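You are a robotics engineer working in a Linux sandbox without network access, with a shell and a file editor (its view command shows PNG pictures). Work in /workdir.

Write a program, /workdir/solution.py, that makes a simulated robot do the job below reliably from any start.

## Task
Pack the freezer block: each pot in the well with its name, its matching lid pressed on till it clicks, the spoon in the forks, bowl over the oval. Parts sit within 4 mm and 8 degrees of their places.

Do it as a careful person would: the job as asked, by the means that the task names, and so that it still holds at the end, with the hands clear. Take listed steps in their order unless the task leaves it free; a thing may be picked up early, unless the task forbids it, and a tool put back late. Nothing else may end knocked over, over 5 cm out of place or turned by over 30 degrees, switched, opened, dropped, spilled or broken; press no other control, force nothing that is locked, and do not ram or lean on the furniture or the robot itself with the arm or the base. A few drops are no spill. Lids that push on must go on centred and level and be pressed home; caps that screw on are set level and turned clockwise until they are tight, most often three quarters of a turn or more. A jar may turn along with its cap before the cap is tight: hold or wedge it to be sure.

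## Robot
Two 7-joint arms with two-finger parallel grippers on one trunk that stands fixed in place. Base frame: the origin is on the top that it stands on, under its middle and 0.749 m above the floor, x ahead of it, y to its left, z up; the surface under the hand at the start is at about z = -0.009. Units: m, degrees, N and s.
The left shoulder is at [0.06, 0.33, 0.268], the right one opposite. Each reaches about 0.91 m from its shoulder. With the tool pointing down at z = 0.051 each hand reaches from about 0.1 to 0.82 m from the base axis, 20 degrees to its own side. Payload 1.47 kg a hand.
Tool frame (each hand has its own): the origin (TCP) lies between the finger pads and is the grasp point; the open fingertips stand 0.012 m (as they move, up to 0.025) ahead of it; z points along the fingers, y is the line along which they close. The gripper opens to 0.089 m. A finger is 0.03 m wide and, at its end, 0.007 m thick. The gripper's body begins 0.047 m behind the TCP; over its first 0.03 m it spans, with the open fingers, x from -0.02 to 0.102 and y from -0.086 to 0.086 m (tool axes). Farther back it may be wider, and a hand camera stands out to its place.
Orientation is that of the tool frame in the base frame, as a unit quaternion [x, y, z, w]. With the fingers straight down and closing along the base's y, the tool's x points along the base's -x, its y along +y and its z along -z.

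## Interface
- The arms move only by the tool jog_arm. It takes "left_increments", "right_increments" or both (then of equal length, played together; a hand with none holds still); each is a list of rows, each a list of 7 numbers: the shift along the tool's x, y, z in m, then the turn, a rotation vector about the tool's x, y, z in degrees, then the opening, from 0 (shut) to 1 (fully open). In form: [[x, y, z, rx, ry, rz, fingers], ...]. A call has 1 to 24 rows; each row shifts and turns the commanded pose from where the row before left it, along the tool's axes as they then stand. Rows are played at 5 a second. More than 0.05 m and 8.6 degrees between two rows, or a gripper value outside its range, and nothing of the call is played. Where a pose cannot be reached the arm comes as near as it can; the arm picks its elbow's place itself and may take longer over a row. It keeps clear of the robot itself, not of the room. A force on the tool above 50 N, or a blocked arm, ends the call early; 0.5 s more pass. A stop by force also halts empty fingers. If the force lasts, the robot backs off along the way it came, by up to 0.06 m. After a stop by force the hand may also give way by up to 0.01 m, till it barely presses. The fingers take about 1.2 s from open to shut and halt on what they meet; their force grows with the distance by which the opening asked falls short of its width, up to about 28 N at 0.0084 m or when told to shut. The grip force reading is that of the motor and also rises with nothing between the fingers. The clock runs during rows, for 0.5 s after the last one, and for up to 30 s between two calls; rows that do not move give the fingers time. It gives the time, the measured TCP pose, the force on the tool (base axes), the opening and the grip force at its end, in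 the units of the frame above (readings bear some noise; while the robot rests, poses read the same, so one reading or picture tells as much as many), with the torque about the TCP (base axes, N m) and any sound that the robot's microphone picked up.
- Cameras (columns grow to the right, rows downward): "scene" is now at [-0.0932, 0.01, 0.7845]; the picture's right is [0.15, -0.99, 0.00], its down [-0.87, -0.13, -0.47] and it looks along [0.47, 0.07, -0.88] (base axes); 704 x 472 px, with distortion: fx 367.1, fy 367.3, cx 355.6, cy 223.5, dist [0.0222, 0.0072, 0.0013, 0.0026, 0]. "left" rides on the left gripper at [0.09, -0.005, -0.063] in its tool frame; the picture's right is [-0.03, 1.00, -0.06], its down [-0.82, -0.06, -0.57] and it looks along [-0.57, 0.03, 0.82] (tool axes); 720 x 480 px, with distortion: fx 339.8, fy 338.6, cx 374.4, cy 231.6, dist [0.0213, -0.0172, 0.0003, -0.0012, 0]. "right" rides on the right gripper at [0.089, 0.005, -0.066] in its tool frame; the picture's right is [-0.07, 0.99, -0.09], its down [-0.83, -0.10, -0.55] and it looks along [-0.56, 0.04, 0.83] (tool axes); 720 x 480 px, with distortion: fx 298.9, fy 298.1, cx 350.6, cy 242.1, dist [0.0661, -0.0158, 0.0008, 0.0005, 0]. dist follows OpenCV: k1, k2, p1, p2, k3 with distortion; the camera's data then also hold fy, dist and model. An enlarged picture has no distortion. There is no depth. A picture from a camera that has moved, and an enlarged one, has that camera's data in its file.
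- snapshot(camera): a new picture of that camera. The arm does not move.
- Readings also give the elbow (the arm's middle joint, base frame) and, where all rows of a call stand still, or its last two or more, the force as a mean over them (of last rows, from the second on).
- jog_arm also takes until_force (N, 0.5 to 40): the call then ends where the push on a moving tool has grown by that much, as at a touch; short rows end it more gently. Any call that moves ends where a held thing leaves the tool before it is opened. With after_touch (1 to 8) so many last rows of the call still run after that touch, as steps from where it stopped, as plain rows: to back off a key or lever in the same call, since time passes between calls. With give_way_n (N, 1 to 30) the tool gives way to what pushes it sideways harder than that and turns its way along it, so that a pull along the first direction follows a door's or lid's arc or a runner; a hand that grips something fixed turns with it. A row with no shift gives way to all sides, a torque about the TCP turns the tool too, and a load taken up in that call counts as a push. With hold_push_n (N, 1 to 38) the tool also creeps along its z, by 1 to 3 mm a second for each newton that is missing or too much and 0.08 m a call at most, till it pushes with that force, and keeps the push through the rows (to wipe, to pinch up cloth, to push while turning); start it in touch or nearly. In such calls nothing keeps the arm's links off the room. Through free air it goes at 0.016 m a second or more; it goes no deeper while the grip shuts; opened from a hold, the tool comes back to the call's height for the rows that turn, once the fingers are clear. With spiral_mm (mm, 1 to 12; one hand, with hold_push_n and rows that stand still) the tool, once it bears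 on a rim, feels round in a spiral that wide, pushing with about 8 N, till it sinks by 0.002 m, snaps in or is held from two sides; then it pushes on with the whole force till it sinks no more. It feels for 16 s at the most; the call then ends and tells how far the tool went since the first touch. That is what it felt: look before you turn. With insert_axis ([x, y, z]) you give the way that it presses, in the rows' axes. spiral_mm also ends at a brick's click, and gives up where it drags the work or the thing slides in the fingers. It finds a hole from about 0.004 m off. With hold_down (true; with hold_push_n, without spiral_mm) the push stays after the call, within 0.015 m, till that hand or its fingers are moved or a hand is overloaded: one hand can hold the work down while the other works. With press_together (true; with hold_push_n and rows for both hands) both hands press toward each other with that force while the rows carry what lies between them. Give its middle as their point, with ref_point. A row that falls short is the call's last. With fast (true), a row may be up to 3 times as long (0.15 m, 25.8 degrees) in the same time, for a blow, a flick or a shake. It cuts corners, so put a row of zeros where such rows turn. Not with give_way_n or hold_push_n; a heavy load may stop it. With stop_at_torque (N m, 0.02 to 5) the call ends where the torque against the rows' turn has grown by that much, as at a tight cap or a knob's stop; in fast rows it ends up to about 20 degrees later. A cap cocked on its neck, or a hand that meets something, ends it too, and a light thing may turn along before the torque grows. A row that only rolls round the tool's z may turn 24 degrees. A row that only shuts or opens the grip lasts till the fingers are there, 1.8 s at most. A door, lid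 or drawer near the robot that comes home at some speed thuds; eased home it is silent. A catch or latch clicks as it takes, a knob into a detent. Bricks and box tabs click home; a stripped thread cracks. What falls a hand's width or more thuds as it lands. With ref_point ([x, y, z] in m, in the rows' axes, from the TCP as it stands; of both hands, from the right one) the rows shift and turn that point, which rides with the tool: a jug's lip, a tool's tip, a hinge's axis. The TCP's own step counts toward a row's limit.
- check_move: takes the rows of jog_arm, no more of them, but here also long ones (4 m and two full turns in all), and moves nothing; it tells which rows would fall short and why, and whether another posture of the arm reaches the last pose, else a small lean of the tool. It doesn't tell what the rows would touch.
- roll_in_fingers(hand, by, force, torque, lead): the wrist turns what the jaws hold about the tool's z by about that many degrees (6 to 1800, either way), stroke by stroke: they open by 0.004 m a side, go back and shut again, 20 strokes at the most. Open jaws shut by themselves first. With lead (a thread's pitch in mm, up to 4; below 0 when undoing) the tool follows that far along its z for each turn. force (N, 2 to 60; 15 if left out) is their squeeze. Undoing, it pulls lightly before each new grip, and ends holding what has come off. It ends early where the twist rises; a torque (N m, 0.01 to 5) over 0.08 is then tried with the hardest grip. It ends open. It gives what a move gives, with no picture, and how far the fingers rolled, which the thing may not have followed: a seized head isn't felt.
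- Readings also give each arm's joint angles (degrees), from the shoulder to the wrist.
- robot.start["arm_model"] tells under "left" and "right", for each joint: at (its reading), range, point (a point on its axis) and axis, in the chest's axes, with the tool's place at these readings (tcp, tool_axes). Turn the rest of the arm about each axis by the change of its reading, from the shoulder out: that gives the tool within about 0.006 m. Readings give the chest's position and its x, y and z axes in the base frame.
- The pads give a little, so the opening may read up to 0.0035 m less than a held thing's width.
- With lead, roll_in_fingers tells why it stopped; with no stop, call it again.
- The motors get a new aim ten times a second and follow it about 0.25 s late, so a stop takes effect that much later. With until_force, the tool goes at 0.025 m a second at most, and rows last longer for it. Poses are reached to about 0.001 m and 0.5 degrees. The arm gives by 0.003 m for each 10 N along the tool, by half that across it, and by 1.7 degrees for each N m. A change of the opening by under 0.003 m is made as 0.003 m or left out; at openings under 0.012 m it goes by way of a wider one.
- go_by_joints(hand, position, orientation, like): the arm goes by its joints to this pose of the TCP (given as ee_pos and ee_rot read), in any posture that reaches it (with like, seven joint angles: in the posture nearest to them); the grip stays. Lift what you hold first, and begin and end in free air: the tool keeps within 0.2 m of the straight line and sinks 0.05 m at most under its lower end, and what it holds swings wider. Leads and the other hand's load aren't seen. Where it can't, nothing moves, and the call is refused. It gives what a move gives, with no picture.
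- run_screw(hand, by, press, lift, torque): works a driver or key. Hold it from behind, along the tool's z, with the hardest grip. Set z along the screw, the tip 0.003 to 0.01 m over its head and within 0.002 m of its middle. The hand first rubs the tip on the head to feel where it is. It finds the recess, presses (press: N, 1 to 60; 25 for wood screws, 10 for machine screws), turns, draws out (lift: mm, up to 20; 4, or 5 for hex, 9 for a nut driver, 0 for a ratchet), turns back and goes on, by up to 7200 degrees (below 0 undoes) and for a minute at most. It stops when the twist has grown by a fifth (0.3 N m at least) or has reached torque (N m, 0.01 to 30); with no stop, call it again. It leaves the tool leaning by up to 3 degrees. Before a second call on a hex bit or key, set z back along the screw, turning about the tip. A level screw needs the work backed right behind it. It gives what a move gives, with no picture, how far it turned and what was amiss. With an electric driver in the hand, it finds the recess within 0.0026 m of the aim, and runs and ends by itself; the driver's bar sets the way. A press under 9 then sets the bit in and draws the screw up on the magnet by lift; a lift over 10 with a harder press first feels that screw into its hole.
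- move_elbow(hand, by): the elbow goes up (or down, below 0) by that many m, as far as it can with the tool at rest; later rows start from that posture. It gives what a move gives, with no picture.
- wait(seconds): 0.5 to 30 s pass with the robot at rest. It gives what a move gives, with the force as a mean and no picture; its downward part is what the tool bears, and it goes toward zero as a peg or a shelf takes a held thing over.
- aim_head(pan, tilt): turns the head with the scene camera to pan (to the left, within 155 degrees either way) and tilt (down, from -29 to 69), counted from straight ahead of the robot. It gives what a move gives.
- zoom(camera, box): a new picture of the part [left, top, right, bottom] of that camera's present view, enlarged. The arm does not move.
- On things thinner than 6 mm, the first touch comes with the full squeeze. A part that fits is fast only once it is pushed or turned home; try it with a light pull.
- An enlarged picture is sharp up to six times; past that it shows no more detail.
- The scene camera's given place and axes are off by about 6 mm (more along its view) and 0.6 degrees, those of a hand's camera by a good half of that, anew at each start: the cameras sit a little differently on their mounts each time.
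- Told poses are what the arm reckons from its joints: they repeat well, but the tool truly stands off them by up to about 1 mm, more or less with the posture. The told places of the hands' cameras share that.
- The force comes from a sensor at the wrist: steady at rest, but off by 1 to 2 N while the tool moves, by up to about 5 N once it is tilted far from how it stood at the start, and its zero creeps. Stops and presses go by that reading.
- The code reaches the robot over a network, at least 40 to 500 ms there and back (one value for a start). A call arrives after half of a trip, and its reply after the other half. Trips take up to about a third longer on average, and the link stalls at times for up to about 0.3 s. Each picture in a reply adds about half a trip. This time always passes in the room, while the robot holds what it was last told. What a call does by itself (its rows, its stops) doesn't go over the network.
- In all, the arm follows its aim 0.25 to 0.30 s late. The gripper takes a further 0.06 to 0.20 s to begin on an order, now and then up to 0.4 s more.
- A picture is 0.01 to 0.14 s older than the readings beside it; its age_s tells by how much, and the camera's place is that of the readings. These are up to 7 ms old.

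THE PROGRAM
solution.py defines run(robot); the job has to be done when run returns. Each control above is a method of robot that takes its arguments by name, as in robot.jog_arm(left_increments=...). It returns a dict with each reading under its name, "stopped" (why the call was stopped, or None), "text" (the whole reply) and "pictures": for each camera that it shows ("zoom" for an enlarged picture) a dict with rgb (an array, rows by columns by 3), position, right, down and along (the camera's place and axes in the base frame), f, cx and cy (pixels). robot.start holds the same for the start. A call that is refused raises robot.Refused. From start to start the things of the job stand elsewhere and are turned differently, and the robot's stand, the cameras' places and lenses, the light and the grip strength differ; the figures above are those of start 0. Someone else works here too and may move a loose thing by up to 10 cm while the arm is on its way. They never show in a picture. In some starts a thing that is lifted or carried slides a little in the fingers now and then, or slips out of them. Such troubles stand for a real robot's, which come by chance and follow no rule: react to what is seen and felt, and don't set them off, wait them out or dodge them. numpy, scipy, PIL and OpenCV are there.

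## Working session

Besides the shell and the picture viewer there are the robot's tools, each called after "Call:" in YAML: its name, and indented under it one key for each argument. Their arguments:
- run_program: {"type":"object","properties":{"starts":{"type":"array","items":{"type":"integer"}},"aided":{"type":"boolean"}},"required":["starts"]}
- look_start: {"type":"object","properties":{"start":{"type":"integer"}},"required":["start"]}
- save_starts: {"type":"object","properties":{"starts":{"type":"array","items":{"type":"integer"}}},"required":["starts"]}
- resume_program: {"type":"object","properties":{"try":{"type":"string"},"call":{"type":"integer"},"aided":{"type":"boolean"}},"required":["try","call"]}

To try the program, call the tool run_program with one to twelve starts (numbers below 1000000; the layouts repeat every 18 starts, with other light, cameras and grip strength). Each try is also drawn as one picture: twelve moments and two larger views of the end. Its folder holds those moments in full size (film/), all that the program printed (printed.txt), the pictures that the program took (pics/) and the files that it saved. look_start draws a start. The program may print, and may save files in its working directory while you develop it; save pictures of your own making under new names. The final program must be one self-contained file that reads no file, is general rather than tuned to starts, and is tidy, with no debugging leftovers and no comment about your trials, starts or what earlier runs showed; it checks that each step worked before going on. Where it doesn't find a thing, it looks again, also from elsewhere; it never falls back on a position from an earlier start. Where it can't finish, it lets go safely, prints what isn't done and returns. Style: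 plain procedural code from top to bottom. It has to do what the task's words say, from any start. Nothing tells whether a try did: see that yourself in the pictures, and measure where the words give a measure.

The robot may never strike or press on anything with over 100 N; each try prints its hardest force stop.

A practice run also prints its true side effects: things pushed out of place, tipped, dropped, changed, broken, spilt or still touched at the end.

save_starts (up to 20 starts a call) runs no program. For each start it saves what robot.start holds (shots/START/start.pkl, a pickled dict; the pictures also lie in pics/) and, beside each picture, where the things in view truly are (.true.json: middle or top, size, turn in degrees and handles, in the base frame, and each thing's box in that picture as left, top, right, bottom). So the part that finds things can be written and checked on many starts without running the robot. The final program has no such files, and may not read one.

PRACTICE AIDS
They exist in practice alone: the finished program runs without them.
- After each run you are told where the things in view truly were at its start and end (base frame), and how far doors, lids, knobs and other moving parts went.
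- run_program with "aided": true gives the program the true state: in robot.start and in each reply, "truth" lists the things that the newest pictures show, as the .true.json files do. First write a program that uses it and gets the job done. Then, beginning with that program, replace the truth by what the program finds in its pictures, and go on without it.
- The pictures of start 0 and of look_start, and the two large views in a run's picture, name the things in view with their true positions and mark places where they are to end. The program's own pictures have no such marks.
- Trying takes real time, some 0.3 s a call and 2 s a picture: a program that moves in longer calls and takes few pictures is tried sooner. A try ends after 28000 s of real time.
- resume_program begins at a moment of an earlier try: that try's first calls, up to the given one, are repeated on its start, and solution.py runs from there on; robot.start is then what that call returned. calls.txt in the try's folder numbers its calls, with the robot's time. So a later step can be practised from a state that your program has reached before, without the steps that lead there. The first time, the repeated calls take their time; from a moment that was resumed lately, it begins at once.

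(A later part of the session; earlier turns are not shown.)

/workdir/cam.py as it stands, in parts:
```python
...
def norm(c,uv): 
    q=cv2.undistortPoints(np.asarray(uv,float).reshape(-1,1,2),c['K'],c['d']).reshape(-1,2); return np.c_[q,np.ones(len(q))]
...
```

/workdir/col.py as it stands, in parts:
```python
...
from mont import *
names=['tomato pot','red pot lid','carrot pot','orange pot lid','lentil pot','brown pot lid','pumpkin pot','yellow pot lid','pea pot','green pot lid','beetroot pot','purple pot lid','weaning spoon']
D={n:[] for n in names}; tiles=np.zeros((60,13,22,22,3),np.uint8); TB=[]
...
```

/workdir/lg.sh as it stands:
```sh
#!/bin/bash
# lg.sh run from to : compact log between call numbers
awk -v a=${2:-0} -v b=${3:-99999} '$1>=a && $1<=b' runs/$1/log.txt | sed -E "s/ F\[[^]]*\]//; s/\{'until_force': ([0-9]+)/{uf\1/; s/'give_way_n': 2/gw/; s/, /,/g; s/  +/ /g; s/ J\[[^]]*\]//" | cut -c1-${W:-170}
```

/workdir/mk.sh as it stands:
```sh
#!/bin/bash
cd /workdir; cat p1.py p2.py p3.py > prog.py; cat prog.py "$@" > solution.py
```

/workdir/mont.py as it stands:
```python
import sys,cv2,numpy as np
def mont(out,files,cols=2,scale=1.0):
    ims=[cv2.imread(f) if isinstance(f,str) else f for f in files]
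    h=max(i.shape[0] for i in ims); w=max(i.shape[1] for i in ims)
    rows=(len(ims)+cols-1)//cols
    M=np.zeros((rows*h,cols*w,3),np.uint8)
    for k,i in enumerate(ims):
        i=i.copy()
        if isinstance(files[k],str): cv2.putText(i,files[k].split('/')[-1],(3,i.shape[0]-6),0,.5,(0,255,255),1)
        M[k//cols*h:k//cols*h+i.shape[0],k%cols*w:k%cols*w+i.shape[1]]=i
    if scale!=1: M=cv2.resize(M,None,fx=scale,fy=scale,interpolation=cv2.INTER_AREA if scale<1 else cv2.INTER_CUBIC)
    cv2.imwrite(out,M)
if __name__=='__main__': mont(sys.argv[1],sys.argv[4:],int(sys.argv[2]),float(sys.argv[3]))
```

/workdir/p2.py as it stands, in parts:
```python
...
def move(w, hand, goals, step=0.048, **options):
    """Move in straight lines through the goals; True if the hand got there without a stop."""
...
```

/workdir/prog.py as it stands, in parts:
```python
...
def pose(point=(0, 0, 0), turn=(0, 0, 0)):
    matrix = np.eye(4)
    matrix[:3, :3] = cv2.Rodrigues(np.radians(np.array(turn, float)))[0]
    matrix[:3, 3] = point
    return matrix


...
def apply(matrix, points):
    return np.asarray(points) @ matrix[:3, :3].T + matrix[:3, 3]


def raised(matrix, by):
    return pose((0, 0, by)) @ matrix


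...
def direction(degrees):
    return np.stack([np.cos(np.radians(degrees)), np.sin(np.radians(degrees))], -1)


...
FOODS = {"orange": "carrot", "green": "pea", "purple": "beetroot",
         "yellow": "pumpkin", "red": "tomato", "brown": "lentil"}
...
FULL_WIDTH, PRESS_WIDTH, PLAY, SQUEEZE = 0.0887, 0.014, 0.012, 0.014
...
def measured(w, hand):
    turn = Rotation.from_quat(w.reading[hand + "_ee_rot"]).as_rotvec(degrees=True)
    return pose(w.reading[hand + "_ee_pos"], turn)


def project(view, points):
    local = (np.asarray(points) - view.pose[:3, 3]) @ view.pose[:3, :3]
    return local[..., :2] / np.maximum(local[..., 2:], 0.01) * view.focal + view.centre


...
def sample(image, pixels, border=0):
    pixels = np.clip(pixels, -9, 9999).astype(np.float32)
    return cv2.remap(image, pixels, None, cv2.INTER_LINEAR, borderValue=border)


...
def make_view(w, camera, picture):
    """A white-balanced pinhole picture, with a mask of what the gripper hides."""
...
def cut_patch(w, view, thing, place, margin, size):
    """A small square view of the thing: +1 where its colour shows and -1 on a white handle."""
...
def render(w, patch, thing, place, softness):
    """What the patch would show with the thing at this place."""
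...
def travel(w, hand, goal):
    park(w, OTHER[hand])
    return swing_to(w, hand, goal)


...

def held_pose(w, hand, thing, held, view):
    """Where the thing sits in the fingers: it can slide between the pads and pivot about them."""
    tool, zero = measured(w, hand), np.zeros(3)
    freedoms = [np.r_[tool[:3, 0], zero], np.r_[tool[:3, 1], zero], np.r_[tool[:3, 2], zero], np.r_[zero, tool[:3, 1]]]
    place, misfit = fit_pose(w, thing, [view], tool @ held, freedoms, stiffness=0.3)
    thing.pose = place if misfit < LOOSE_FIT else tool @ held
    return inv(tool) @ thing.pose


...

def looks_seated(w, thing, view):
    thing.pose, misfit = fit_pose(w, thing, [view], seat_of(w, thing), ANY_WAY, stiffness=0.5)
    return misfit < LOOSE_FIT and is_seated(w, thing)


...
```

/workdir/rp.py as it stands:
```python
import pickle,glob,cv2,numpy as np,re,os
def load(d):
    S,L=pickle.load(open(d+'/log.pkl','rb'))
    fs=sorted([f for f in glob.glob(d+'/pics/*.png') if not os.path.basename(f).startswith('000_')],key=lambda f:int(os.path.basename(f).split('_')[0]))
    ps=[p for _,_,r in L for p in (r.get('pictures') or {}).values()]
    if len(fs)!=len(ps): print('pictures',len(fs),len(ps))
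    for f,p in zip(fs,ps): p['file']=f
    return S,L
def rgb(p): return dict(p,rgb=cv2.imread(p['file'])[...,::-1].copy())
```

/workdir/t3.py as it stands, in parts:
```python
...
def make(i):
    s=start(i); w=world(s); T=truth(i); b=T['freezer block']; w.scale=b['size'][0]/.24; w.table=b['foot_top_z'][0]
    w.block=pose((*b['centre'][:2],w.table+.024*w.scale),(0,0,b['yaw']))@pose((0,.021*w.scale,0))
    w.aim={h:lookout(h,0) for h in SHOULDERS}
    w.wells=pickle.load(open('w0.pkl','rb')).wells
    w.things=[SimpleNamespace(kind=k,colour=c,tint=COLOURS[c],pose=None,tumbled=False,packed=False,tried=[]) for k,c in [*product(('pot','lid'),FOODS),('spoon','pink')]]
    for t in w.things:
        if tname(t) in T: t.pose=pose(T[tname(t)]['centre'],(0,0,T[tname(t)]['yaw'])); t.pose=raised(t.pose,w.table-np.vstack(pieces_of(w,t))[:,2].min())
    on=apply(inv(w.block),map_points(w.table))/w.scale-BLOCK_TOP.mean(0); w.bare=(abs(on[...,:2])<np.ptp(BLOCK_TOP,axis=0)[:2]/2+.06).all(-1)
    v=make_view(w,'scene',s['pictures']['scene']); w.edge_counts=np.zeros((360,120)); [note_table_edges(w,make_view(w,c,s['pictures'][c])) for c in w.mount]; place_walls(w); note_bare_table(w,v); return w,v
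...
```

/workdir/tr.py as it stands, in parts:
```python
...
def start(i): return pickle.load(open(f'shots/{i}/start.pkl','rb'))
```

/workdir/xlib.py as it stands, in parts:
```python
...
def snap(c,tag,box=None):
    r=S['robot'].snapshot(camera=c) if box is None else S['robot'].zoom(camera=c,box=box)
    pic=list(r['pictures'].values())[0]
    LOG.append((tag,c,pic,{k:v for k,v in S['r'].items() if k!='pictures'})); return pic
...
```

```bash
cd /workdir && ./lg.sh 016_start0 57 84; echo; ./lg.sh 016_start0 201 229; echo;  ./lg.sh 016_start0 660 709; echo; ./lg.sh 016_start11 | grep -E 'PLAN|PACKED|FAILED|INSPECT|STOP|HEARD|DRIFT|REFUSED|SWING|walls|touch|press|uf20|uf38|uf40|short' | cut -c1-150 | head -120
```

```text
57 79s PLAN pea pot ('left',[-27.08,0.46,0.04,-2.92,0.0,-0.0,0.0])
58 79s track pea pot [470.4,120.1,13.9] tilt 0.0 err [0.4,0.1,-0.1] truetilt 0 0.07
60 82s track pea pot [469.8,119.9,13.9] tilt 0.0 err [-0.2,-0.1,-0.1] truetilt 0 0.07
61 86s move True {uf6} left [469.8,119.7,42.7] w62.8 off [0.0,-0.2,0.3]
62 88s pick True left [469.6,119.9,42.5] w50.5
66 88s sight scene [('lid',[0.23,0.88],0.44,31,0.2),('lid',[0.34,0.87],0.44,32,0.19),('lid',[0.2,0.89],0.34,31,0.2)]
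69 94s held [-0.8,-0.2,29.9] change [-1.0,-0.1,1.3] 0.5 pea pot [376.9,152.7,50.8] tilt 0.6 err [-1.1,0.7,-1.2] truetilt 0 0.09
69 94s block True [335.4,151.6,15.0] -89.18
70 96s move True {uf8} left [377.8,151.3,72.0] w50.5 off [-0.0,-0.2,-0.2]
71 98s move False {uf9,gw} left [378.0,151.5,63.1] w50.5 off [0.2,0.1,15.2]
72 117s move False {'hold_push_n': 10,'spiral_mm': 4} left [373.4,155.3,50.2] w50.5 off [-4.6,3.8,-12.9]
73 118s move True {uf9,gw} left [373.6,155.2,50.1] w50.5 off [0.2,-0.1,2.2]
73 118s insert True off seat [-4.1,3.7,-1.8]
76 123s looks False [-0.2,0.7,1.9] pea pot [376.8,152.9,24.0] tilt 7.6 err [2.8,-2.1,2.0] truetilt 0 0.1
84 138s INSPECT True pea pot [371.9,156.1,21.6] tilt 10.5 TUMBLED err [-2.1,1.1,-0.4] truetilt 0 0.14

201 379s PLAN tomato pot ('left',[40.78,0.3,0.04,-20.78,0.0,0.0,0.0])
202 379s track tomato pot [284.0,522.4,13.9] tilt 0.0 err [0.0,-0.6,-0.1] truetilt 0 0.06
204 382s track tomato pot [283.9,522.6,13.9] tilt 0.0 err [-0.1,-0.4,-0.1] truetilt 0 0.05
205 386s move True {uf6} left [283.8,522.4,42.2] w62.0 off [-0.1,-0.2,-0.2]
206 388s pick True left [283.9,522.4,42.4] w50.0
209 388s sight scene [('lid',[0.63,0.82],0.41,29,0.15),('lid',[0.6,0.78],0.33,29,0.17)]
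212 396s held [-1.2,0.1,30.1] change [-1.4,0.2,1.6] 0.1 tomato pot [286.7,148.4,52.3] tilt 0.4 err [-1.3,1.4,-1.7] truetilt 0 0.08
212 396s block True [329.6,146.3,15.0] -90.51
213 398s move True {uf8} left [289.5,145.9,72.2] w50.0 off [0.6,0.2,-0.1]
214 400s move False {uf9,gw} left [288.7,146.0,62.9] w50.0 off [-0.4,0.2,14.8]
215 403s STOP stopped in row 5 (left hand): it sank and bears again,or is held from two sides; the commanded pose is now the measured one
215 403s move False {'hold_push_n': 10,'spiral_mm': 4} left [286.8,147.2,50.3] w50.0 off [-1.9,1.2,-12.6]
216 405s move True {uf9,gw} left [286.9,147.1,50.3] w50.0 off [0.1,-0.1,2.2]
216 405s insert True off seat [-1.7,1.0,-1.8]
219 409s looks False [-2.3,1.9,-3.1] tomato pot [285.7,148.5,19.0] tilt 1.1 err [-1.3,1.5,-3.0] truetilt 0 0.04
229 429s INSPECT True tomato pot [287.0,148.5,21.4] tilt 8.6 TUMBLED err [0.0,1.5,-0.6] truetilt 0 0.07

663 1234s held [4.4,0.4,20.1] change [-0.5,0.2,0.5] 0.2 pumpkin lid [285.8,222.5,71.7] tilt 0.2 err [0.8,0.5,-0.3] truetilt 0 0.02
663 1234s block True [325.0,140.1,15.0] -92.66
664 1236s move True {uf8} right [287.1,222.4,76.9] w52.7 off [0.7,-0.3,0.6]
665 1239s move True {uf9,gw} right [287.0,222.4,67.2] w52.7 off [0.4,-0.2,5.0]
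665 1239s insert True off seat [0.7,-0.1,1.0]
672 1251s move False {uf3} right [287.4,223.4,78.4] w14.0 off [0.2,0.3,15.6]
672 1251s touch right 1.6
673 1254s HEARD snap
673 1254s move False {uf20} right [288.2,224.6,78.5] w14.0 off [0.8,1.2,20.1]
675 1260s move True {uf38} right [287.8,224.0,78.2] w14.0 off [0.3,0.7,5.7]
677 1265s move True {uf40} right [287.8,223.7,78.1] w14.0 off [0.5,0.7,10.0]
679 1268s press False True
682 1273s PLAN pumpkin lid ('right',[67.67,0.6,0.06,-37.67,0.0,0.0,-0.0])
683 1273s track pumpkin lid [287.2,223.6,45.6] tilt 0.0 err [0.2,-0.4,-1.4] truetilt 0 0.07
685 1276s track pumpkin lid [287.3,223.5,45.6] tilt 0.0 err [0.3,-0.5,-1.4] truetilt 0 0.07
686 1280s move True {uf6} right [287.4,223.9,64.4] w64.8 off [0.1,0.4,0.4]
687 1282s pick True right [287.5,223.9,64.8] w52.7
692 1282s sight scene [('lid',[0.64,0.82],0.43,29,0.16),('lid',[0.27,0.88],0.44,29,0.18),('lid',[0.61,0.78],0.33,28,0.17),('lid',[0.25,0.88],0.41,30,0.19)]
695 1288s held [-0.9,0.1,19.7] change [-0.5,-0.2,0.4] 0.2 pumpkin lid [286.9,223.1,65.5] tilt 0.2 err [-0.1,-0.9,-1.5] truetilt 0 0.02
695 1288s block True [325.4,140.4,15.0] -92.68
696 1290s move True {uf8} right [288.1,223.8,74.8] w52.7 off [-0.2,-0.3,-0.5]
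697 1292s move True {uf9,gw} right [287.9,223.7,64.6] w52.7 off [-0.3,-0.3,3.4]
697 1292s insert True off seat [-0.3,-0.4,-0.6]
704 1304s move False {uf3} right [288.2,223.7,78.2] w14.0 off [0.5,0.3,15.4]
704 1304s touch right 1.4
705 1307s move False {uf20} right [287.8,224.4,78.2] w13.5 off [-0.4,0.7,20.0]
707 1313s move True {uf38} right [288.3,224.0,77.9] w13.5 off [1.0,0.8,4.9]
709 1316s press True True
709 1316s PACKED pumpkin lid [287.7,223.4,45.6] tilt 0.0 err [0.7,-0.6,-1.4] truetilt 0

3 0s walls [ -40. 50. -130.] [0.6 1.02 0.41] clutter 0
56 63s PLAN pea pot ('left',[24.69,0.36,0.05,-4.69,0.0,0.0,0.0])
71 92s STOP stopped in row 5 (left hand): it sank and bears again,or is held from two sides; the commanded pose is now the measured one
83 110s INSPECT True pea pot [341.8,-11.5,27.2] tilt 10.7 TUMBLED err [-2.2,1.5,0.2] truetilt 0 0.12
86 119s PLAN pea pot ('left',[-50.52,0.49,0.05,-0.47,-0.0,-10.0,-0.0])
100 138s STOP stopped in row 5 (left hand): it sank and bears again,or is held from two sides; the commanded pose is now the measured one
104 142s PACKED pea pot [345.4,-13.4,27.8] tilt 0.0 err [0.4,-0.4,0.8] truetilt 0
107 149s PLAN tomato pot ('left',[-17.81,0.43,0.05,37.81,0.0,0.0,0.0])
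121 169s STOP stopped in row 5 (left hand): it sank and bears again,or is held from two sides; the commanded pose is now the measured one
133 187s INSPECT True tomato pot [398.0,42.8,26.6] tilt 9.5 TUMBLED err [0.0,-2.2,-0.4] truetilt 0 0.09
136 196s PLAN tomato pot ('right',[50.55,0.54,0.05,30.42,0.0,-10.0,-0.0])
152 215s STOP stopped in row 5 (right hand): it sank and bears again,or is held from two sides; the commanded pose is now the measured one
156 220s PACKED tomato pot [397.4,44.0,27.8] tilt 0.0 err [-0.6,0.0,0.8] truetilt 0
160 228s PLAN carrot pot ('left',[-8.96,0.53,0.05,-1.04,0.0,-0.0,0.0])
178 253s PACKED carrot pot [401.1,-65.9,27.8] tilt 0.0 err [0.1,0.1,0.8] truetilt 0
182 260s PLAN beetroot pot ('left',[21.39,0.28,0.05,-21.39,0.0,-10.0,-0.0])
196 281s STOP stopped in row 5 (left hand): it sank and bears again,or is held from two sides; the commanded pose is now the measured one
200 286s PACKED beetroot pot [289.2,39.3,27.8] tilt 0.0 err [1.2,-0.7,0.8] truetilt 0
203 292s PLAN pumpkin pot ('left',[2.94,0.49,0.05,-2.94,0.0,0.0,0.0])
223 336s PACKED pumpkin pot [455.1,-8.0,27.8] tilt 0.0 err [1.1,-2.0,0.8] truetilt 0
226 342s PLAN lentil pot ('left',[-24.15,0.53,0.05,4.15,0.0,0.0,-0.0])
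239 363s STOP stopped in row 5 (left hand): it sank and bears again,or is held from two sides; the commanded pose is now the measured one
251 381s INSPECT True lentil pot [340.2,99.2,26.7] tilt 7.4 TUMBLED err [-0.8,1.2,-0.3] truetilt 0 0.07
254 391s PLAN lentil pot ('right',[56.67,0.51,0.05,86.81,0.0,0.0,0.0])
279 426s INSPECT True lentil pot [340.2,96.6,26.8] tilt 9.2 TUMBLED err [-1.8,-2.4,-0.2] truetilt 0 0.1
282 435s PLAN lentil pot ('right',[55.93,0.56,0.05,-8.35,0.0,-10.0,-0.0])
297 455s STOP stopped in row 5 (right hand): it sank and bears again,or is held from two sides; the commanded pose is now the measured one
301 460s PACKED lentil pot [340.9,97.4,27.8] tilt 0.0 err [-1.1,0.4,0.8] truetilt 0
306 469s PLAN pea lid ('left',[-66.36,0.44,0.02,-3.64,0.0,0.0,-0.0])
324 493s touch left 0.7
325 496s HEARD snap
325 496s move False {uf20} left [345.1,-12.8,80.3] w13.7 off [0.3,-0.5,18.7]
327 498s press True True
327 498s PACKED pea lid [344.9,-12.4,50.0] tilt 0.0 err [-0.1,0.6,1.0] truetilt 0
330 503s PLAN tomato lid ('left',[-58.14,0.58,0.02,-31.86,0.0,0.0,0.0])
355 553s touch left 0.7
356 556s move False {uf20} left [400.1,44.0,81.5] w13.7 off [0.4,-0.6,19.9]
358 561s move True {uf38} left [400.1,43.4,81.2] w13.7 off [1.0,-1.6,5.7]
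360 566s move True {uf40} left [400.6,42.8,80.7] w14.1 off [2.0,-1.2,9.7]
362 569s press True False
362 569s PACKED tomato lid [399.1,44.7,50.0] tilt 0.0 err [1.1,0.7,-1.0] truetilt 0
367 577s PLAN carrot lid ('right',[71.84,0.55,0.02,-1.84,0.0,0.0,0.0])
388 607s touch right 0.7
389 609s move False {uf20} right [400.7,-63.3,81.4] w13.7 off [0.8,0.8,19.8]
391 614s move True {uf38} right [400.5,-63.7,81.1] w13.7 off [1.0,0.8,5.4]
393 619s move True {uf40} right [400.6,-63.6,80.8] w14.1 off [0.6,0.4,9.3]
395 622s press True False
395 622s PACKED carrot lid [399.7,-64.2,50.0] tilt 0.0 err [-1.3,-0.2,-1.0] truetilt 0
398 627s PLAN beetroot lid ('right',[86.17,0.45,0.02,-36.17,0.0,0.0,-0.0])
418 655s touch right 0.6
419 658s HEARD snap
419 658s move False {uf20} right [288.2,40.5,80.1] w14.1 off [0.1,0.3,18.6]
421 660s press True True
421 660s PACKED beetroot lid [288.0,40.1,50.0] tilt 0.0 err [-1.0,-0.9,1.0] truetilt 0
426 670s PLAN pumpkin lid ('left',[-77.72,0.37,0.02,67.72,0.0,-0.0,0.0])
445 700s touch left 0.6
446 702s HEARD snap
446 702s move False {uf20} left [455.1,-7.4,81.5] w14.1 off [0.3,-0.3,20.0]
448 704s press True True
448 704s PACKED pumpkin lid [455.1,-6.9,50.0] tilt 0.0 err [-0.9,1.1,-1.0] truetilt 0
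452 713s PLAN lentil lid ('right',[0.14,0.26,0.03,-0.14,0.0,-10.0,-0.0])
473 744s touch right 0.8
474 747s HEARD snap
474 747s move False {uf20} right [341.9,97.3,80.3] w13.7 off [-0.2,0.5,18.6]
476 749s press True True
476 749s PACKED lentil lid [341.5,96.5,50.0] tilt 0.0 err [-1.5,-1.5,1.0] truetilt 0
480 756s PLAN spoon ('right',[130.17,0.3,0.03,35.13,-0.0,-20.0,-0.0])
484 761s INSPECT False spoon ? 1.0
496 775s INSPECT False spoon ? 2.51
503 781s walls [ -40. 50. -130.] [0.6 1.02 0.41] clutter 1
511 799s INSPECT False spoon ? 0.3
519 804s walls [ -40. 50. -130.] [0.6 1.02 0.41] clutter 2
526 819s INSPECT False spoon ? 0.36
526 819s FAILED spoon ?
537 831s walls [ -40. 50. -130.] [0.6 1.02 0.41] clutter 3
544 845s INSPECT False spoon ? 0.16
558 863s walls [ -40. 50. -130.] [0.6 1.02 0.41] clutter 4
559 865s REFUSED go_by_joints it found no way there; nothing moved
559 865s SWING FAILED [131.69,0.58,0.18,-112.92,0.0,-8.0,-0.0] right [176.5,11.6,539.9] w88.9
559 865s REFUSED go_by_joints it found no way there; nothing moved
559 865s SWING FAILED [133.77,0.58,0.18,0.0,0.0,-8.0,-0.0] right [176.5,11.6,539.9] w88.9
560 866s REFUSED go_by_joints it found no way there; nothing moved
560 866s SWING FAILED [135.86,0.58,0.18,112.92,0.0,-8.0,-0.0] right [103.6,57.3,487.6] w88.9
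560 866s INSPECT False spoon ? 0.35
581 897s walls [ -40. 50. -130.] [0.6 1.02 0.41] clutter 5
581 897s FAILED spoon ?
602 933s walls [ -40. 50. -130.] [0.6 1.02 0.41] clutter 6
609 949s INSPECT False spoon ? 1.06
630 980s walls [ -40. 50. -130.] [0.6 1.02 0.41] clutter 7
630 980s FAILED spoon ?
```

```bash
cd /workdir && cat > q.py <<'EOF'
from rp import *
from mont import mont
S,L=load('runs/016_start0')
fs=[]
for n in (663,683,695):
    name,k,r=L[n-1]
    print(n,[(t['name'],t['centre'],t['tilt'],t.get('foot_top_z')) for t in r['truth'] if t['name'] in('pumpkin pot','yellow pot lid','green pot lid')])
    fs+=[p['file'] for p in (r.get('pictures') or {}).values()]
for n in (665,672,673,675,677): print(n,L[n-1][2]['text'][:330].replace('\n',' '),L[n-1][2]['right_contact_force'])
mont('v/a.png',fs,3,.8)
S,L=load('runs/016_start11')
for n in (325,356,358,360,446): print(n,L[n-1][2]['stopped'],L[n-1][2]['left_contact_force'],L[n-1][2]['left_torque'])
EOF
python q.py; ./lg.sh 016_start11 316 448 | grep -E 'held|insert|gw|block'; ./lg.sh 016_start13 | grep -E 'HEARD|touch|press|uf20|uf38|uf40|PACKED.*lid'
```

```text
663 [('pumpkin pot', [0.287, 0.222, 0.022], 0, [-0.001, 0.046]), ('green pot lid', [0.366, 0.137, 0.046], 0, [0.04, 0.052]), ('yellow pot lid', [0.285, 0.222, 0.072], 0, [0.066, 0.078])]
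683 [('pumpkin pot', [0.287, 0.224, 0.022], 0, [-0.001, 0.046]), ('green pot lid', [0.366, 0.137, 0.046], 0, [0.04, 0.052]), ('yellow pot lid', [0.287, 0.224, 0.047], 0, [0.041, 0.053])]
695 [('pumpkin pot', [0.287, 0.224, 0.042], 0, [0.019, 0.066]), ('green pot lid', [0.366, 0.137, 0.046], 0, [0.04, 0.052]), ('yellow pot lid', [0.287, 0.224, 0.067], 0, [0.061, 0.073])]
665 time_s: 1238.8 left_ee_pos: [0.3926, 0.3301, 0.6001] left_ee_rot: [0.981, 0.002, 0.192, 0.0] left_contact_force: [0.6, -0.3, -0.5] left_torque: [0.03, 0.06, 0.03] left_width: 0.014 left_grip_force: 0.0 left_joint angles: [0.2, -26.0, -0.2, 84.4, -0.1, 99.6, 0.3] left_elbow: [-0.021, 0.33, 0.5539] right_ee_pos: [0.287, 0.2224, 0. [0.1, 1.0, 4.4]
672 time_s: 1251.0 left_ee_pos: [0.3927, 0.3301, 0.6] left_ee_rot: [0.981, 0.002, 0.192, 0.0] left_contact_force: [0.5, -0.2, -0.7] left_torque: [0.02, 0.02, 0.02] left_width: 0.014 left_grip_force: 0.0 left_joint angles: [0.2, -26.0, -0.2, 84.4, -0.1, 99.6, 0.3] left_elbow: [-0.021, 0.33, 0.5539] right_ee_pos: [0.2874, 0.2234, 0.07 [-0.4, 0.2, 0.9]
673 time_s: 1254.0 left_ee_pos: [0.3927, 0.3301, 0.6] left_ee_rot: [0.981, 0.002, 0.192, 0.0] left_contact_force: [0.8, -0.2, -0.7] left_torque: [0.02, 0.06, 0.02] left_width: 0.014 left_grip_force: 0.1 left_joint angles: [0.2, -26.0, -0.2, 84.4, -0.1, 99.6, 0.3] left_elbow: [-0.021, 0.33, 0.5539] right_ee_pos: [0.2882, 0.2246, 0.07 [-0.4, -0.3, 1.4]
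675 time_s: 1259.5 left_ee_pos: [0.3926, 0.3301, 0.6001] left_ee_rot: [0.981, 0.002, 0.192, 0.0] left_contact_force: [0.7, -0.1, -0.9] left_torque: [0.0, 0.04, 0.02] left_width: 0.014 left_grip_force: 0.0 left_joint angles: [0.2, -26.0, -0.2, 84.4, -0.1, 99.6, 0.3] left_elbow: [-0.021, 0.33, 0.5539] right_ee_pos: [0.2878, 0.224, 0.0 [-0.8, -2.9, 8.4]
677 time_s: 1265.0 left_ee_pos: [0.3926, 0.33, 0.6001] left_ee_rot: [0.981, 0.002, 0.192, 0.0] left_contact_force: [0.6, -0.1, -0.9] left_torque: [0.0, 0.02, 0.01] left_width: 0.014 left_grip_force: 0.0 left_joint angles: [0.2, -26.0, -0.2, 84.4, -0.1, 99.6, 0.3] left_elbow: [-0.021, 0.33, 0.5539] right_ee_pos: [0.2878, 0.2237, 0.07 [-3.1, -6.6, 15.4]
325 stopped in row 9 (left hand): the force on the tool changed by as much as was asked; the commanded pose now lies on the row's line, as far along as the tool got [-0.8, 1.3, 1.9] [-0.06, -0.02, -0.02]
356 stopped in row 10 (left hand): the force on the tool changed by as much as was asked; the commanded pose now lies on the row's line, as far along as the tool got [-0.1, 0.0, 2.6] [0.09, 0.03, -0.02]
358 None [-1.0, 1.1, 9.1] [0.06, 0.08, -0.02]
360 None [-4.0, 3.0, 17.8] [0.25, 0.19, -0.03]
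446 stopped in row 9 (left hand): the force on the tool changed by as much as was asked; the commanded pose now lies on the row's line, as far along as the tool got [-0.7, 0.3, 2.6] [0.0, 0.12, -0.03]
317 483s move True {uf9,gw} left [346.3,-14.2,70.5] w49.0 off [-0.3,0.5,3.5]
317 483s insert True off seat [-0.2,0.4,-0.5]
344 521s held [-3.4,-0.2,21.1] change [-3.4,-0.3,1.7] 3.2 tomato lid [398.3,48.1,67.8] tilt 3.1 err [-0.7,2.1,-1.2] truetilt 0 0.1
344 521s block True [372.1,16.2,21.1] 136.62
346 525s move False {uf9,gw} left [400.9,39.8,73.8] w49.0 off [0.6,-0.5,6.9]
348 543s move True {uf9,gw} left [397.3,42.9,69.9] w49.0 off [0.2,-0.2,3.0]
348 543s insert True off seat [-2.5,2.2,-1.1]
379 593s held [2.1,-0.7,19.5] change [2.6,-0.8,0.3] 0.7 carrot lid [403.8,-63.4,70.6] tilt 0.5 err [-1.2,0.6,0.6] truetilt 0 0.01
379 593s block True [371.1,17.1,21.1] 136.56
381 597s move False {uf9,gw} right [398.3,-64.8,70.6] w49.0 off [0.5,0.6,5.2]
381 597s insert True off seat [0.5,0.6,1.1]
409 641s held [-0.0,-0.2,18.4] change [-0.1,-0.1,-0.4] 0.8 beetroot lid [288.6,41.6,70.6] tilt 0.8 err [-1.4,0.6,0.6] truetilt 0 0.01
409 641s block True [370.7,15.9,21.1] 136.59
411 645s move False {uf9,gw} right [288.0,40.5,70.0] w48.6 off [0.4,0.8,5.6]
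411 645s insert True off seat [0.2,0.7,1.6]
436 685s held [-0.7,-0.1,20.4] change [-1.2,-0.6,1.0] 1.1 pumpkin lid [452.0,-7.7,69.0] tilt 1.3 err [-1.0,0.3,0.0] truetilt 0 0.02
436 685s block True [372.3,17.2,21.1] 136.6
438 689s move False {uf9,gw} left [455.4,-7.5,70.5] w49.0 off [-0.1,-0.4,4.1]
438 689s insert True off seat [0.1,-0.5,0.1]
340 482s touch right 1.5
341 484s HEARD snap
341 484s move False {uf20} right [266.9,-194.0,82.2] w7.0 off [0.3,0.3,18.7]
343 486s press True True
343 486s PACKED pea lid [266.4,-194.6,50.9] tilt 0.0 err [-0.6,-0.6,-0.1] truetilt 0
370 521s touch right 1.4
371 524s move False {uf20} right [290.0,-117.3,83.4] w13.7 off [0.4,0.3,20.0]
373 528s move True {uf38} right [290.0,-116.6,82.8] w13.7 off [1.5,1.2,5.1]
375 533s move True {uf40} right [290.4,-116.2,82.5] w14.1 off [1.5,1.2,9.2]
377 536s press False False
403 567s touch left 6.0
404 568s press False False
432 601s touch right 1.4
433 603s move False {uf20} right [289.9,-116.6,83.3] w14.1 off [0.7,0.8,19.9]
435 608s move True {uf38} right [289.9,-116.7,82.9] w14.1 off [1.0,0.7,5.4]
437 613s move True {uf40} right [289.8,-116.5,82.6] w14.4 off [1.5,1.4,9.6]
439 616s press False False
464 644s touch right 1.3
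465 646s move False {uf20} right [291.0,-116.9,83.4] w13.7 off [1.1,0.2,20.1]
467 651s move True {uf38} right [290.4,-116.5,82.9] w14.1 off [0.9,0.3,5.2]
469 656s move True {uf40} right [290.9,-116.3,82.7] w14.8 off [1.1,1.1,9.9]
471 658s press False False
497 692s touch left 1.6
498 695s move False {uf20} left [289.8,-118.3,83.5] w14.1 off [0.7,-0.7,19.9]
500 700s move True {uf38} left [289.5,-118.4,83.3] w14.1 off [-0.2,-0.4,4.9]
502 704s move True {uf40} left [289.9,-119.2,83.2] w14.1 off [1.0,-1.1,9.6]
504 707s press False False
528 734s touch left 1.7
529 737s move False {uf20} left [289.1,-118.6,83.7] w14.4 off [0.6,-1.0,20.0]
531 742s move True {uf38} left [289.2,-118.5,83.4] w14.4 off [0.0,-1.4,5.3]
533 746s move True {uf40} left [289.9,-119.3,83.0] w14.4 off [1.0,-1.7,9.9]
535 749s press False False
563 782s touch right 1.3
564 784s move False {uf20} right [290.5,-116.9,83.3] w14.1 off [0.6,0.3,20.0]
566 789s move True {uf38} right [290.7,-117.1,82.9] w14.4 off [0.3,-0.1,4.8]
568 794s move True {uf40} right [291.3,-116.3,82.4] w14.8 off [0.9,1.1,9.3]
570 796s press True False
570 796s PACKED tomato lid [289.7,-117.4,50.9] tilt 0.0 err [-0.3,-1.4,-1.1] truetilt 0
599 832s touch right 1.2
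600 834s HEARD snap
600 834s move False {uf20} right [342.5,-216.9,82.1] w14.1 off [0.8,0.4,18.9]
602 837s press True True
602 837s PACKED carrot lid [341.7,-216.8,50.9] tilt 0.0 err [-0.3,-0.8,-0.1] truetilt 0
629 868s touch right 1.2
630 870s move False {uf20} right [192.0,-171.4,83.1] w13.7 off [0.8,0.0,19.9]
632 875s move True {uf38} right [192.5,-170.9,82.7] w13.7 off [0.7,0.7,4.7]
634 880s HEARD snap
634 880s move True {uf40} right [192.1,-171.0,81.4] w14.4 off [1.0,1.2,8.3]
636 883s press True True
636 883s PACKED beetroot lid [191.2,-171.9,50.9] tilt 0.0 err [-0.8,0.1,-0.1] truetilt 0
664 919s touch right 1.2
665 921s HEARD snap
665 921s move False {uf20} right [366.1,-139.2,82.2] w13.7 off [0.4,0.5,19.0]
667 924s press True True
667 924s PACKED pumpkin lid [365.4,-140.0,50.9] tilt 0.0 err [-0.6,-1.0,-0.1] truetilt 0
694 961s touch right 1.2
695 963s HEARD snap
695 963s move False {uf20} right [214.8,-94.8,82.2] w14.1 off [0.5,-0.4,19.0]
697 966s press True True
697 966s PACKED lentil lid [214.3,-95.1,50.9] tilt 0.0 err [-0.7,-1.1,-0.1] truetilt 0
```

View /workdir/v/a.png

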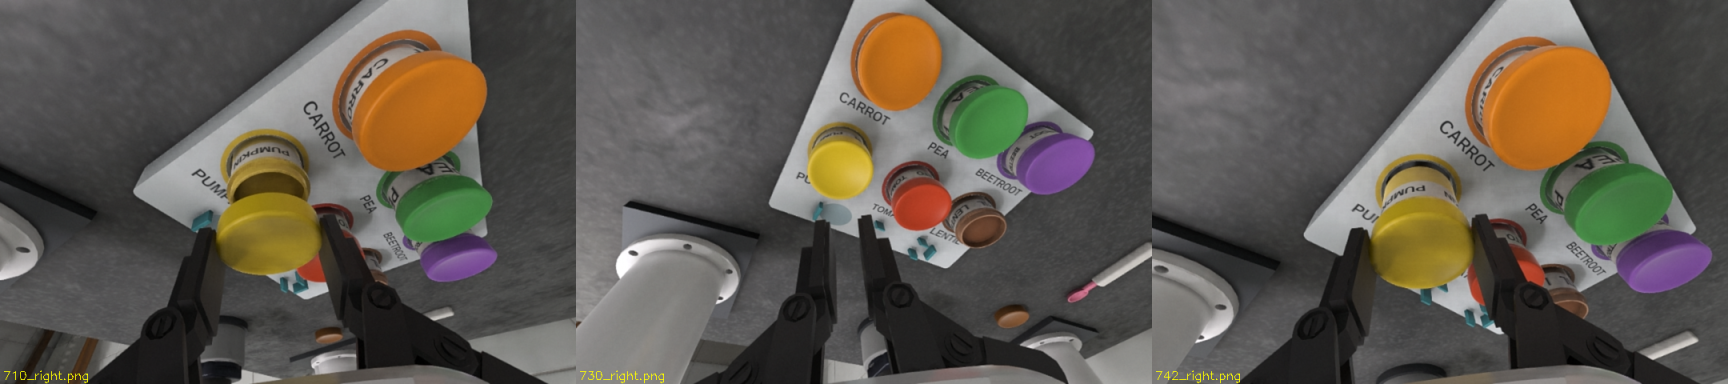

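```bash
cd /workdir && cat > q.py <<'EOF'
from rp import *
S,L=load('runs/016_start13')
last=None
for n in range(355,575):
    name,k,r=L[n-1]
    x=[(t['centre'],t['tilt']) for t in r.get('truth') or [] if t['name'] in('tomato pot','red pot lid')]
    if len(x)==2 and x!=last: print(n,x); last=x
EOF
python q.py; sed -n '352,358p' runs/016_start11/calls.txt | cut -c1-150
cat > x8.py <<'EOF'


def run(robot):
    w=SimpleNamespace(robot=robot,reading=robot.start,clicked=False); h='left' if robot.start['left_ee_pos'][2]<.2 else 'right'
    w.aim={h:measured(w,h)}; w.opening={h:.014/FULL_WIDTH}
    def say(s): r=w.reading; print(s,r['time_s'],r[h+'_ee_pos'],r[h+'_contact_force'],r[h+'_torque'],r.get('heard'),(r['stopped'] or '')[:20],[(t['centre'],t['foot_top_z']) for t in robot.snapshot(camera=h)['truth'] if norm(np.array(t['centre'][:2])-r[h+'_ee_pos'][:2])<.01])
    say('start')
    for f in (22,28,34,40):
        move(w,h,[raised(w.aim[h],-.034)],.0015,until_force=f); say(f)
    move(w,h,[w.aim[h]]*15,hold_push_n=30); say('hold30')
    move(w,h,[w.aim[h]]*15,hold_push_n=38); say('hold38')
    a=w.aim[h]; move(w,h,[pose((*(.002*direction(t)),0))@a for t in range(0,720,45)]+[a],hold_push_n=25); say('wiggle')
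EOF
./mk.sh x8.py
```

```text
355 [([0.29, -0.117, 0.028], 0), ([0.264, -0.353, 0.003], 0)]
359 [([0.29, -0.117, 0.028], 0), ([0.463, -0.023, 0.016], 0)]
360 [([0.29, -0.117, 0.028], 0), ([0.288, -0.117, 0.07], 0)]
362 [([0.29, -0.117, 0.028], 0), ([0.288, -0.118, 0.06], 1)]
363 [([0.289, -0.118, 0.028], 0), ([0.289, -0.117, 0.052], 0)]
371 [([0.29, -0.117, 0.028], 0), ([0.29, -0.117, 0.052], 0)]
372 [([0.29, -0.117, 0.028], 0), ([0.289, -0.117, 0.052], 0)]
373 [([0.29, -0.117, 0.028], 0), ([0.29, -0.117, 0.052], 0)]
375 [([0.29, -0.117, 0.028], 0), ([0.291, -0.116, 0.051], 0)]
376 [([0.29, -0.117, 0.028], 0), ([0.29, -0.116, 0.052], 0)]
387 [([0.29, -0.117, 0.028], 0), ([0.29, -0.117, 0.052], 0)]
393 [([0.29, -0.117, 0.028], 0), ([0.29, -0.118, 0.072], 0)]
395 [([0.29, -0.117, 0.028], 0), ([0.291, -0.12, 0.062], 1)]
396 [([0.29, -0.117, 0.028], 0), ([0.291, -0.12, 0.054], 7)]
397 [([0.29, -0.117, 0.028], 0), ([0.291, -0.12, 0.054], 6)]
404 [([0.29, -0.118, 0.028], 0), ([0.29, -0.118, 0.052], 0)]
422 [([0.29, -0.118, 0.028], 0), ([0.29, -0.117, 0.071], 0)]
424 [([0.29, -0.118, 0.028], 0), ([0.29, -0.117, 0.062], 1)]
425 [([0.29, -0.116, 0.028], 2), ([0.291, -0.116, 0.052], 2)]
426 [([0.29, -0.117, 0.028], 0), ([0.29, -0.117, 0.052], 0)]
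433 [([0.29, -0.117, 0.028], 0), ([0.291, -0.116, 0.052], 0)]
434 [([0.29, -0.117, 0.028], 0), ([0.29, -0.117, 0.052], 0)]
435 [([0.29, -0.116, 0.028], 0), ([0.291, -0.116, 0.052], 0)]
436 [([0.29, -0.117, 0.028], 0), ([0.29, -0.117, 0.052], 0)]
437 [([0.29, -0.116, 0.028], 0), ([0.291, -0.116, 0.051], 0)]
438 [([0.29, -0.116, 0.028], 0), ([0.29, -0.117, 0.052], 0)]
454 [([0.29, -0.116, 0.028], 0), ([0.288, -0.116, 0.071], 0)]
456 [([0.29, -0.116, 0.028], 0), ([0.29, -0.116, 0.061], 1)]
457 [([0.29, -0.116, 0.028], 0), ([0.29, -0.116, 0.052], 0)]
465 [([0.29, -0.116, 0.028], 0), ([0.291, -0.116, 0.052], 0)]
466 [([0.29, -0.116, 0.028], 0), ([0.29, -0.116, 0.052], 0)]
467 [([0.29, -0.116, 0.028], 0), ([0.291, -0.116, 0.052], 0)]
468 [([0.29, -0.116, 0.028], 0), ([0.29, -0.116, 0.052], 0)]
469 [([0.29, -0.116, 0.028], 0), ([0.291, -0.115, 0.051], 0)]
470 [([0.29, -0.116, 0.028], 0), ([0.29, -0.116, 0.052], 0)]
487 [([0.29, -0.116, 0.028], 0), ([0.291, -0.117, 0.071], 0)]
489 [([0.29, -0.116, 0.028], 0), ([0.29, -0.119, 0.062], 1)]
490 [([0.29, -0.116, 0.028], 0), ([0.291, -0.12, 0.054], 7)]
491 [([0.289, -0.117, 0.028], 0), ([0.289, -0.117, 0.052], 0)]
498 [([0.289, -0.118, 0.028], 0), ([0.289, -0.118, 0.052], 0)]
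499 [([0.289, -0.118, 0.028], 0), ([0.289, -0.117, 0.052], 0)]
500 [([0.289, -0.118, 0.028], 0), ([0.289, -0.118, 0.052], 0)]
502 [([0.289, -0.118, 0.028], 0), ([0.29, -0.119, 0.051], 0)]
503 [([0.289, -0.118, 0.028], 0), ([0.289, -0.118, 0.052], 0)]
512 [([0.289, -0.118, 0.028], 0), ([0.289, -0.119, 0.052], 0)]
518 [([0.289, -0.118, 0.028], 0), ([0.29, -0.118, 0.072], 0)]
520 [([0.289, -0.118, 0.028], 0), ([0.29, -0.12, 0.061], 1)]
521 [([0.29, -0.119, 0.029], 5), ([0.291, -0.121, 0.053], 5)]
522 [([0.289, -0.117, 0.028], 0), ([0.289, -0.117, 0.052], 0)]
529 [([0.289, -0.118, 0.028], 0), ([0.29, -0.118, 0.052], 0)]
530 [([0.289, -0.118, 0.028], 0), ([0.289, -0.117, 0.052], 0)]
531 [([0.289, -0.118, 0.028], 0), ([0.29, -0.118, 0.052], 0)]
532 [([0.289, -0.118, 0.028], 0), ([0.289, -0.118, 0.052], 0)]
533 [([0.29, -0.118, 0.028], 0), ([0.29, -0.119, 0.051], 0)]
534 [([0.29, -0.118, 0.028], 0), ([0.29, -0.118, 0.052], 0)]
545 [([0.29, -0.118, 0.028], 0), ([0.289, -0.118, 0.052], 0)]
553 [([0.289, -0.118, 0.028], 0), ([0.289, -0.116, 0.072], 0)]
555 [([0.289, -0.118, 0.028], 0), ([0.29, -0.117, 0.061], 1)]
556 [([0.29, -0.117, 0.028], 0), ([0.29, -0.117, 0.052], 1)]
557 [([0.29, -0.117, 0.028], 0), ([0.29, -0.117, 0.052], 0)]
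564 [([0.291, -0.117, 0.028], 0), ([0.291, -0.116, 0.052], 0)]
565 [([0.291, -0.117, 0.028], 0), ([0.291, -0.117, 0.052], 0)]
566 [([0.291, -0.116, 0.028], 0), ([0.291, -0.116, 0.052], 0)]
567 [([0.291, -0.117, 0.028], 0), ([0.29, -0.117, 0.052], 0)]
568 [([0.291, -0.116, 0.028], 0), ([0.291, -0.116, 0.051], 0)]
569 [([0.291, -0.116, 0.028], 0), ([0.29, -0.116, 0.052], 0)]
352 547.8 s jog_arm
353 549.4 s jog_arm
354 550.8 s jog_arm
355 553.2 s jog_arm
356 555.9 s jog_arm
357 557.2 s jog_arm
358 560.9 s jog_arm
```

Call:
resume_program:
  try: "016_start11"
  call: 355
  aided: true

```text
start 11: the program ran to its end; ended at 580 s after 15 calls; force stops 0; side effects: wean lid tomato is still touched; picture: runs/017_start11/film.png
truly, at the start (base frame, m): freezer block middle [0.387, 0.029, 0.015], turned 137.0 degrees; carrot pot middle [0.584, 0.248, 0.019], turned 177.0 degrees; pea pot middle [0.389, 0.482, 0.019], turned 129.0 degrees; beetroot pot middle [0.277, 0.432, 0.019], turned -48.0 degrees; pumpkin pot middle [0.551, 0.356, 0.019], turned 160.0 degrees; tomato pot middle [0.471, 0.198, 0.019], turned -38.0 degrees; lentil pot middle [0.54, 0.116, 0.019], turned 111.0 degrees; weaning spoon middle [-0.072, -0.12, 0.004], turned -15.0 degrees; orange pot lid middle [0.23, 0.19, 0.003], turned 33.0 degrees; green pot lid middle [0.237, -0.074, 0.003], turned 170.0 degrees; purple pot lid middle [0.09, 0.116, 0.003], turned -29.0 degrees; yellow pot lid middle [0.138, -0.028, 0.003], turned 90.0 degrees; red pot lid middle [0.365, -0.16, 0.003], turned 122.0 degrees; brown pot lid middle [0.281, -0.329, 0.003], turned -59.0 degrees
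truly, at the end (base frame, m): freezer block middle [0.386, 0.031, 0.015], turned 137.0 degrees; carrot pot middle [0.402, -0.066, 0.027], turned 137.0 degrees; pea pot middle [0.346, -0.014, 0.027], turned 50.0 degrees; beetroot pot middle [0.289, 0.04, 0.027], turned -118.0 degrees; pumpkin pot middle [0.455, -0.007, 0.027], turned 162.0 degrees; tomato pot middle [0.4, 0.044, 0.027], turned -59.0 degrees; lentil pot middle [0.343, 0.096, 0.027], turned 96.0 degrees; weaning spoon middle [-0.072, -0.12, 0.004], turned -15.0 degrees; orange pot lid middle [0.23, 0.19, 0.003], turned 33.0 degrees; green pot lid middle [0.346, -0.014, 0.049], turned -176.0 degrees; purple pot lid middle [0.09, 0.116, 0.003], turned -29.0 degrees; yellow pot lid middle [0.138, -0.028, 0.003], turned 90.0 degrees; red pot lid middle [0.4, 0.043, 0.049], turned 138.0 degrees; brown pot lid middle [0.281, -0.329, 0.003], turned -59.0 degrees
start 553.2 [0.3995, 0.0444, 0.0815] [0.1, -0.1, 0.7] [0.03, 0.03, -0.03] None stopped in row 9 (le [([0.398, 0.045, 0.027], [0.005, 0.049]), ([0.397, 0.045, 0.051], [0.045, 0.056])]
22 556.1 [0.4001, 0.0442, 0.0805] [0.0, -0.4, -0.2] [0.06, 0.01, -0.03] snap stopped in row 9 (le [([0.398, 0.045, 0.027], [0.005, 0.049]), ([0.398, 0.045, 0.049], [0.044, 0.055])]
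28 559.3 [0.4, 0.0442, 0.0803] [-0.4, 0.3, 2.6] [0.06, 0.06, -0.03] None stopped in row 11 (l [([0.398, 0.044, 0.027], [0.005, 0.049]), ([0.398, 0.044, 0.049], [0.044, 0.055])]
34 562.7 [0.4001, 0.0443, 0.0802] [-0.7, 1.7, 3.9] [0.08, 0.06, -0.05] None stopped in row 12 (l [([0.399, 0.044, 0.027], [0.005, 0.049]), ([0.399, 0.044, 0.049], [0.043, 0.055])]
40 566.5 [0.4008, 0.044, 0.0804] [-1.1, 1.1, 4.9] [0.08, 0.04, -0.03] None stopped in row 14 (l [([0.399, 0.044, 0.027], [0.005, 0.049]), ([0.399, 0.044, 0.049], [0.043, 0.055])]
hold30 570.7 [0.4024, 0.0428, 0.0795] [-7.5, 7.9, 31.0] [0.42, 0.32, -0.06] None  [([0.399, 0.044, 0.027], [0.005, 0.049]), ([0.399, 0.044, 0.049], [0.043, 0.055])]
hold38 574.9 [0.4032, 0.0428, 0.0794] [-11.4, 10.1, 40.8] [0.47, 0.5, -0.07] None  [([0.4, 0.044, 0.027], [0.004, 0.049]), ([0.4, 0.044, 0.049], [0.043, 0.055])]
wiggle 579.4 [0.4027, 0.0428, 0.0797] [-4.5, 5.6, 22.9] [0.34, 0.19, -0.05] None  [([0.4, 0.044, 0.027], [0.005, 0.049]), ([0.4, 0.044, 0.049], [0.043, 0.055])]
```

```bash
cd /workdir
cat > sn.py <<'EOF'
import prog,pickle,zlib,rp
from prog import *
np.set_printoptions(suppress=True,linewidth=200,precision=2)
class Fake:
    class Refused(Exception): pass
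    def __init__(s,L,n): s.L,s.n=L,n
    def __getattr__(s,name):
        def f(**k):
            m,_,r=s.L[s.n]; s.n+=1; assert m==name,(m,name,s.n)
            return dict(r,pictures={c:rp.rgb(p) for c,p in (r.get('pictures') or {}).items()})
        return f
def tname(t): return 'weaning spoon' if t.kind=='spoon' else FOODS[t.colour]+' pot' if t.kind=='pot' else t.colour+' pot lid'
def view_at(w,L,n):
    """view of call number n (1-based)"""
    keep=w.reading
    w.reading=next(r for _,_,r in L[n-1::-1] if 'left_ee_pos' in r)
    (c,p),=L[n-1][2]['pictures'].items(); v=make_view(w,L[n-1][1]['camera'],rp.rgb(p)); w.reading=keep; return v
def snaps(run,*names):
    S,L=rp.load('runs/'+run)
    for name,n,z in pickle.load(open(f'runs/{run}/snap.pkl','rb')):
        if name in names:
            d,a,T=pickle.loads(zlib.decompress(z)); w=SimpleNamespace(**d); w.robot=Fake(L,n); w.L=L
            yield n,w,a,T
def patch_im(w,v,t,place,size=64,margin=.007):
    p=cut_patch(w,v,t,place,margin,size); r=render(w,p,t,place,1.3); f=lambda x:cv2.resize(np.float32(x).reshape(size,size,-1),(256,256),interpolation=cv2.INTER_NEAREST)
    g=np.dstack(np.meshgrid(*[np.linspace(-.5,size-.5,256)]*2)); im=sample(v.rgb,project(v,apply(p.pose,np.dstack([(g-p.centre)/p.focal,np.ones((256,256))]))))[...,::-1]
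    return np.hstack([np.clip(im*1.3,0,255),255*f(np.c_[1-p.weight,abs(p.target),abs(r)])]).astype(np.uint8)
EOF
cat > q.py <<'EOF'
from sn import *
from mont import mont
ims=[]
for run in ('016_start0','016_start11','016_start13'):
  for name in ('held_pose','looks_seated'):
    k=0
    for n,w,a,T in snaps(run,name):
        t=a[1] if name=='held_pose' else a[0]
        if t.kind!='pot': continue
        k+=1
        if k not in (1,3): continue
        v=view_at(w,w.L,n); place=measured(w,a[0])@a[2] if name=='held_pose' else pose(T[tname(t)]['centre'])
        ims.append(patch_im(w,v,t,place))
mont('v/a.png',ims,4,.9)
EOF
python q.py
```

```text
(no output)
```

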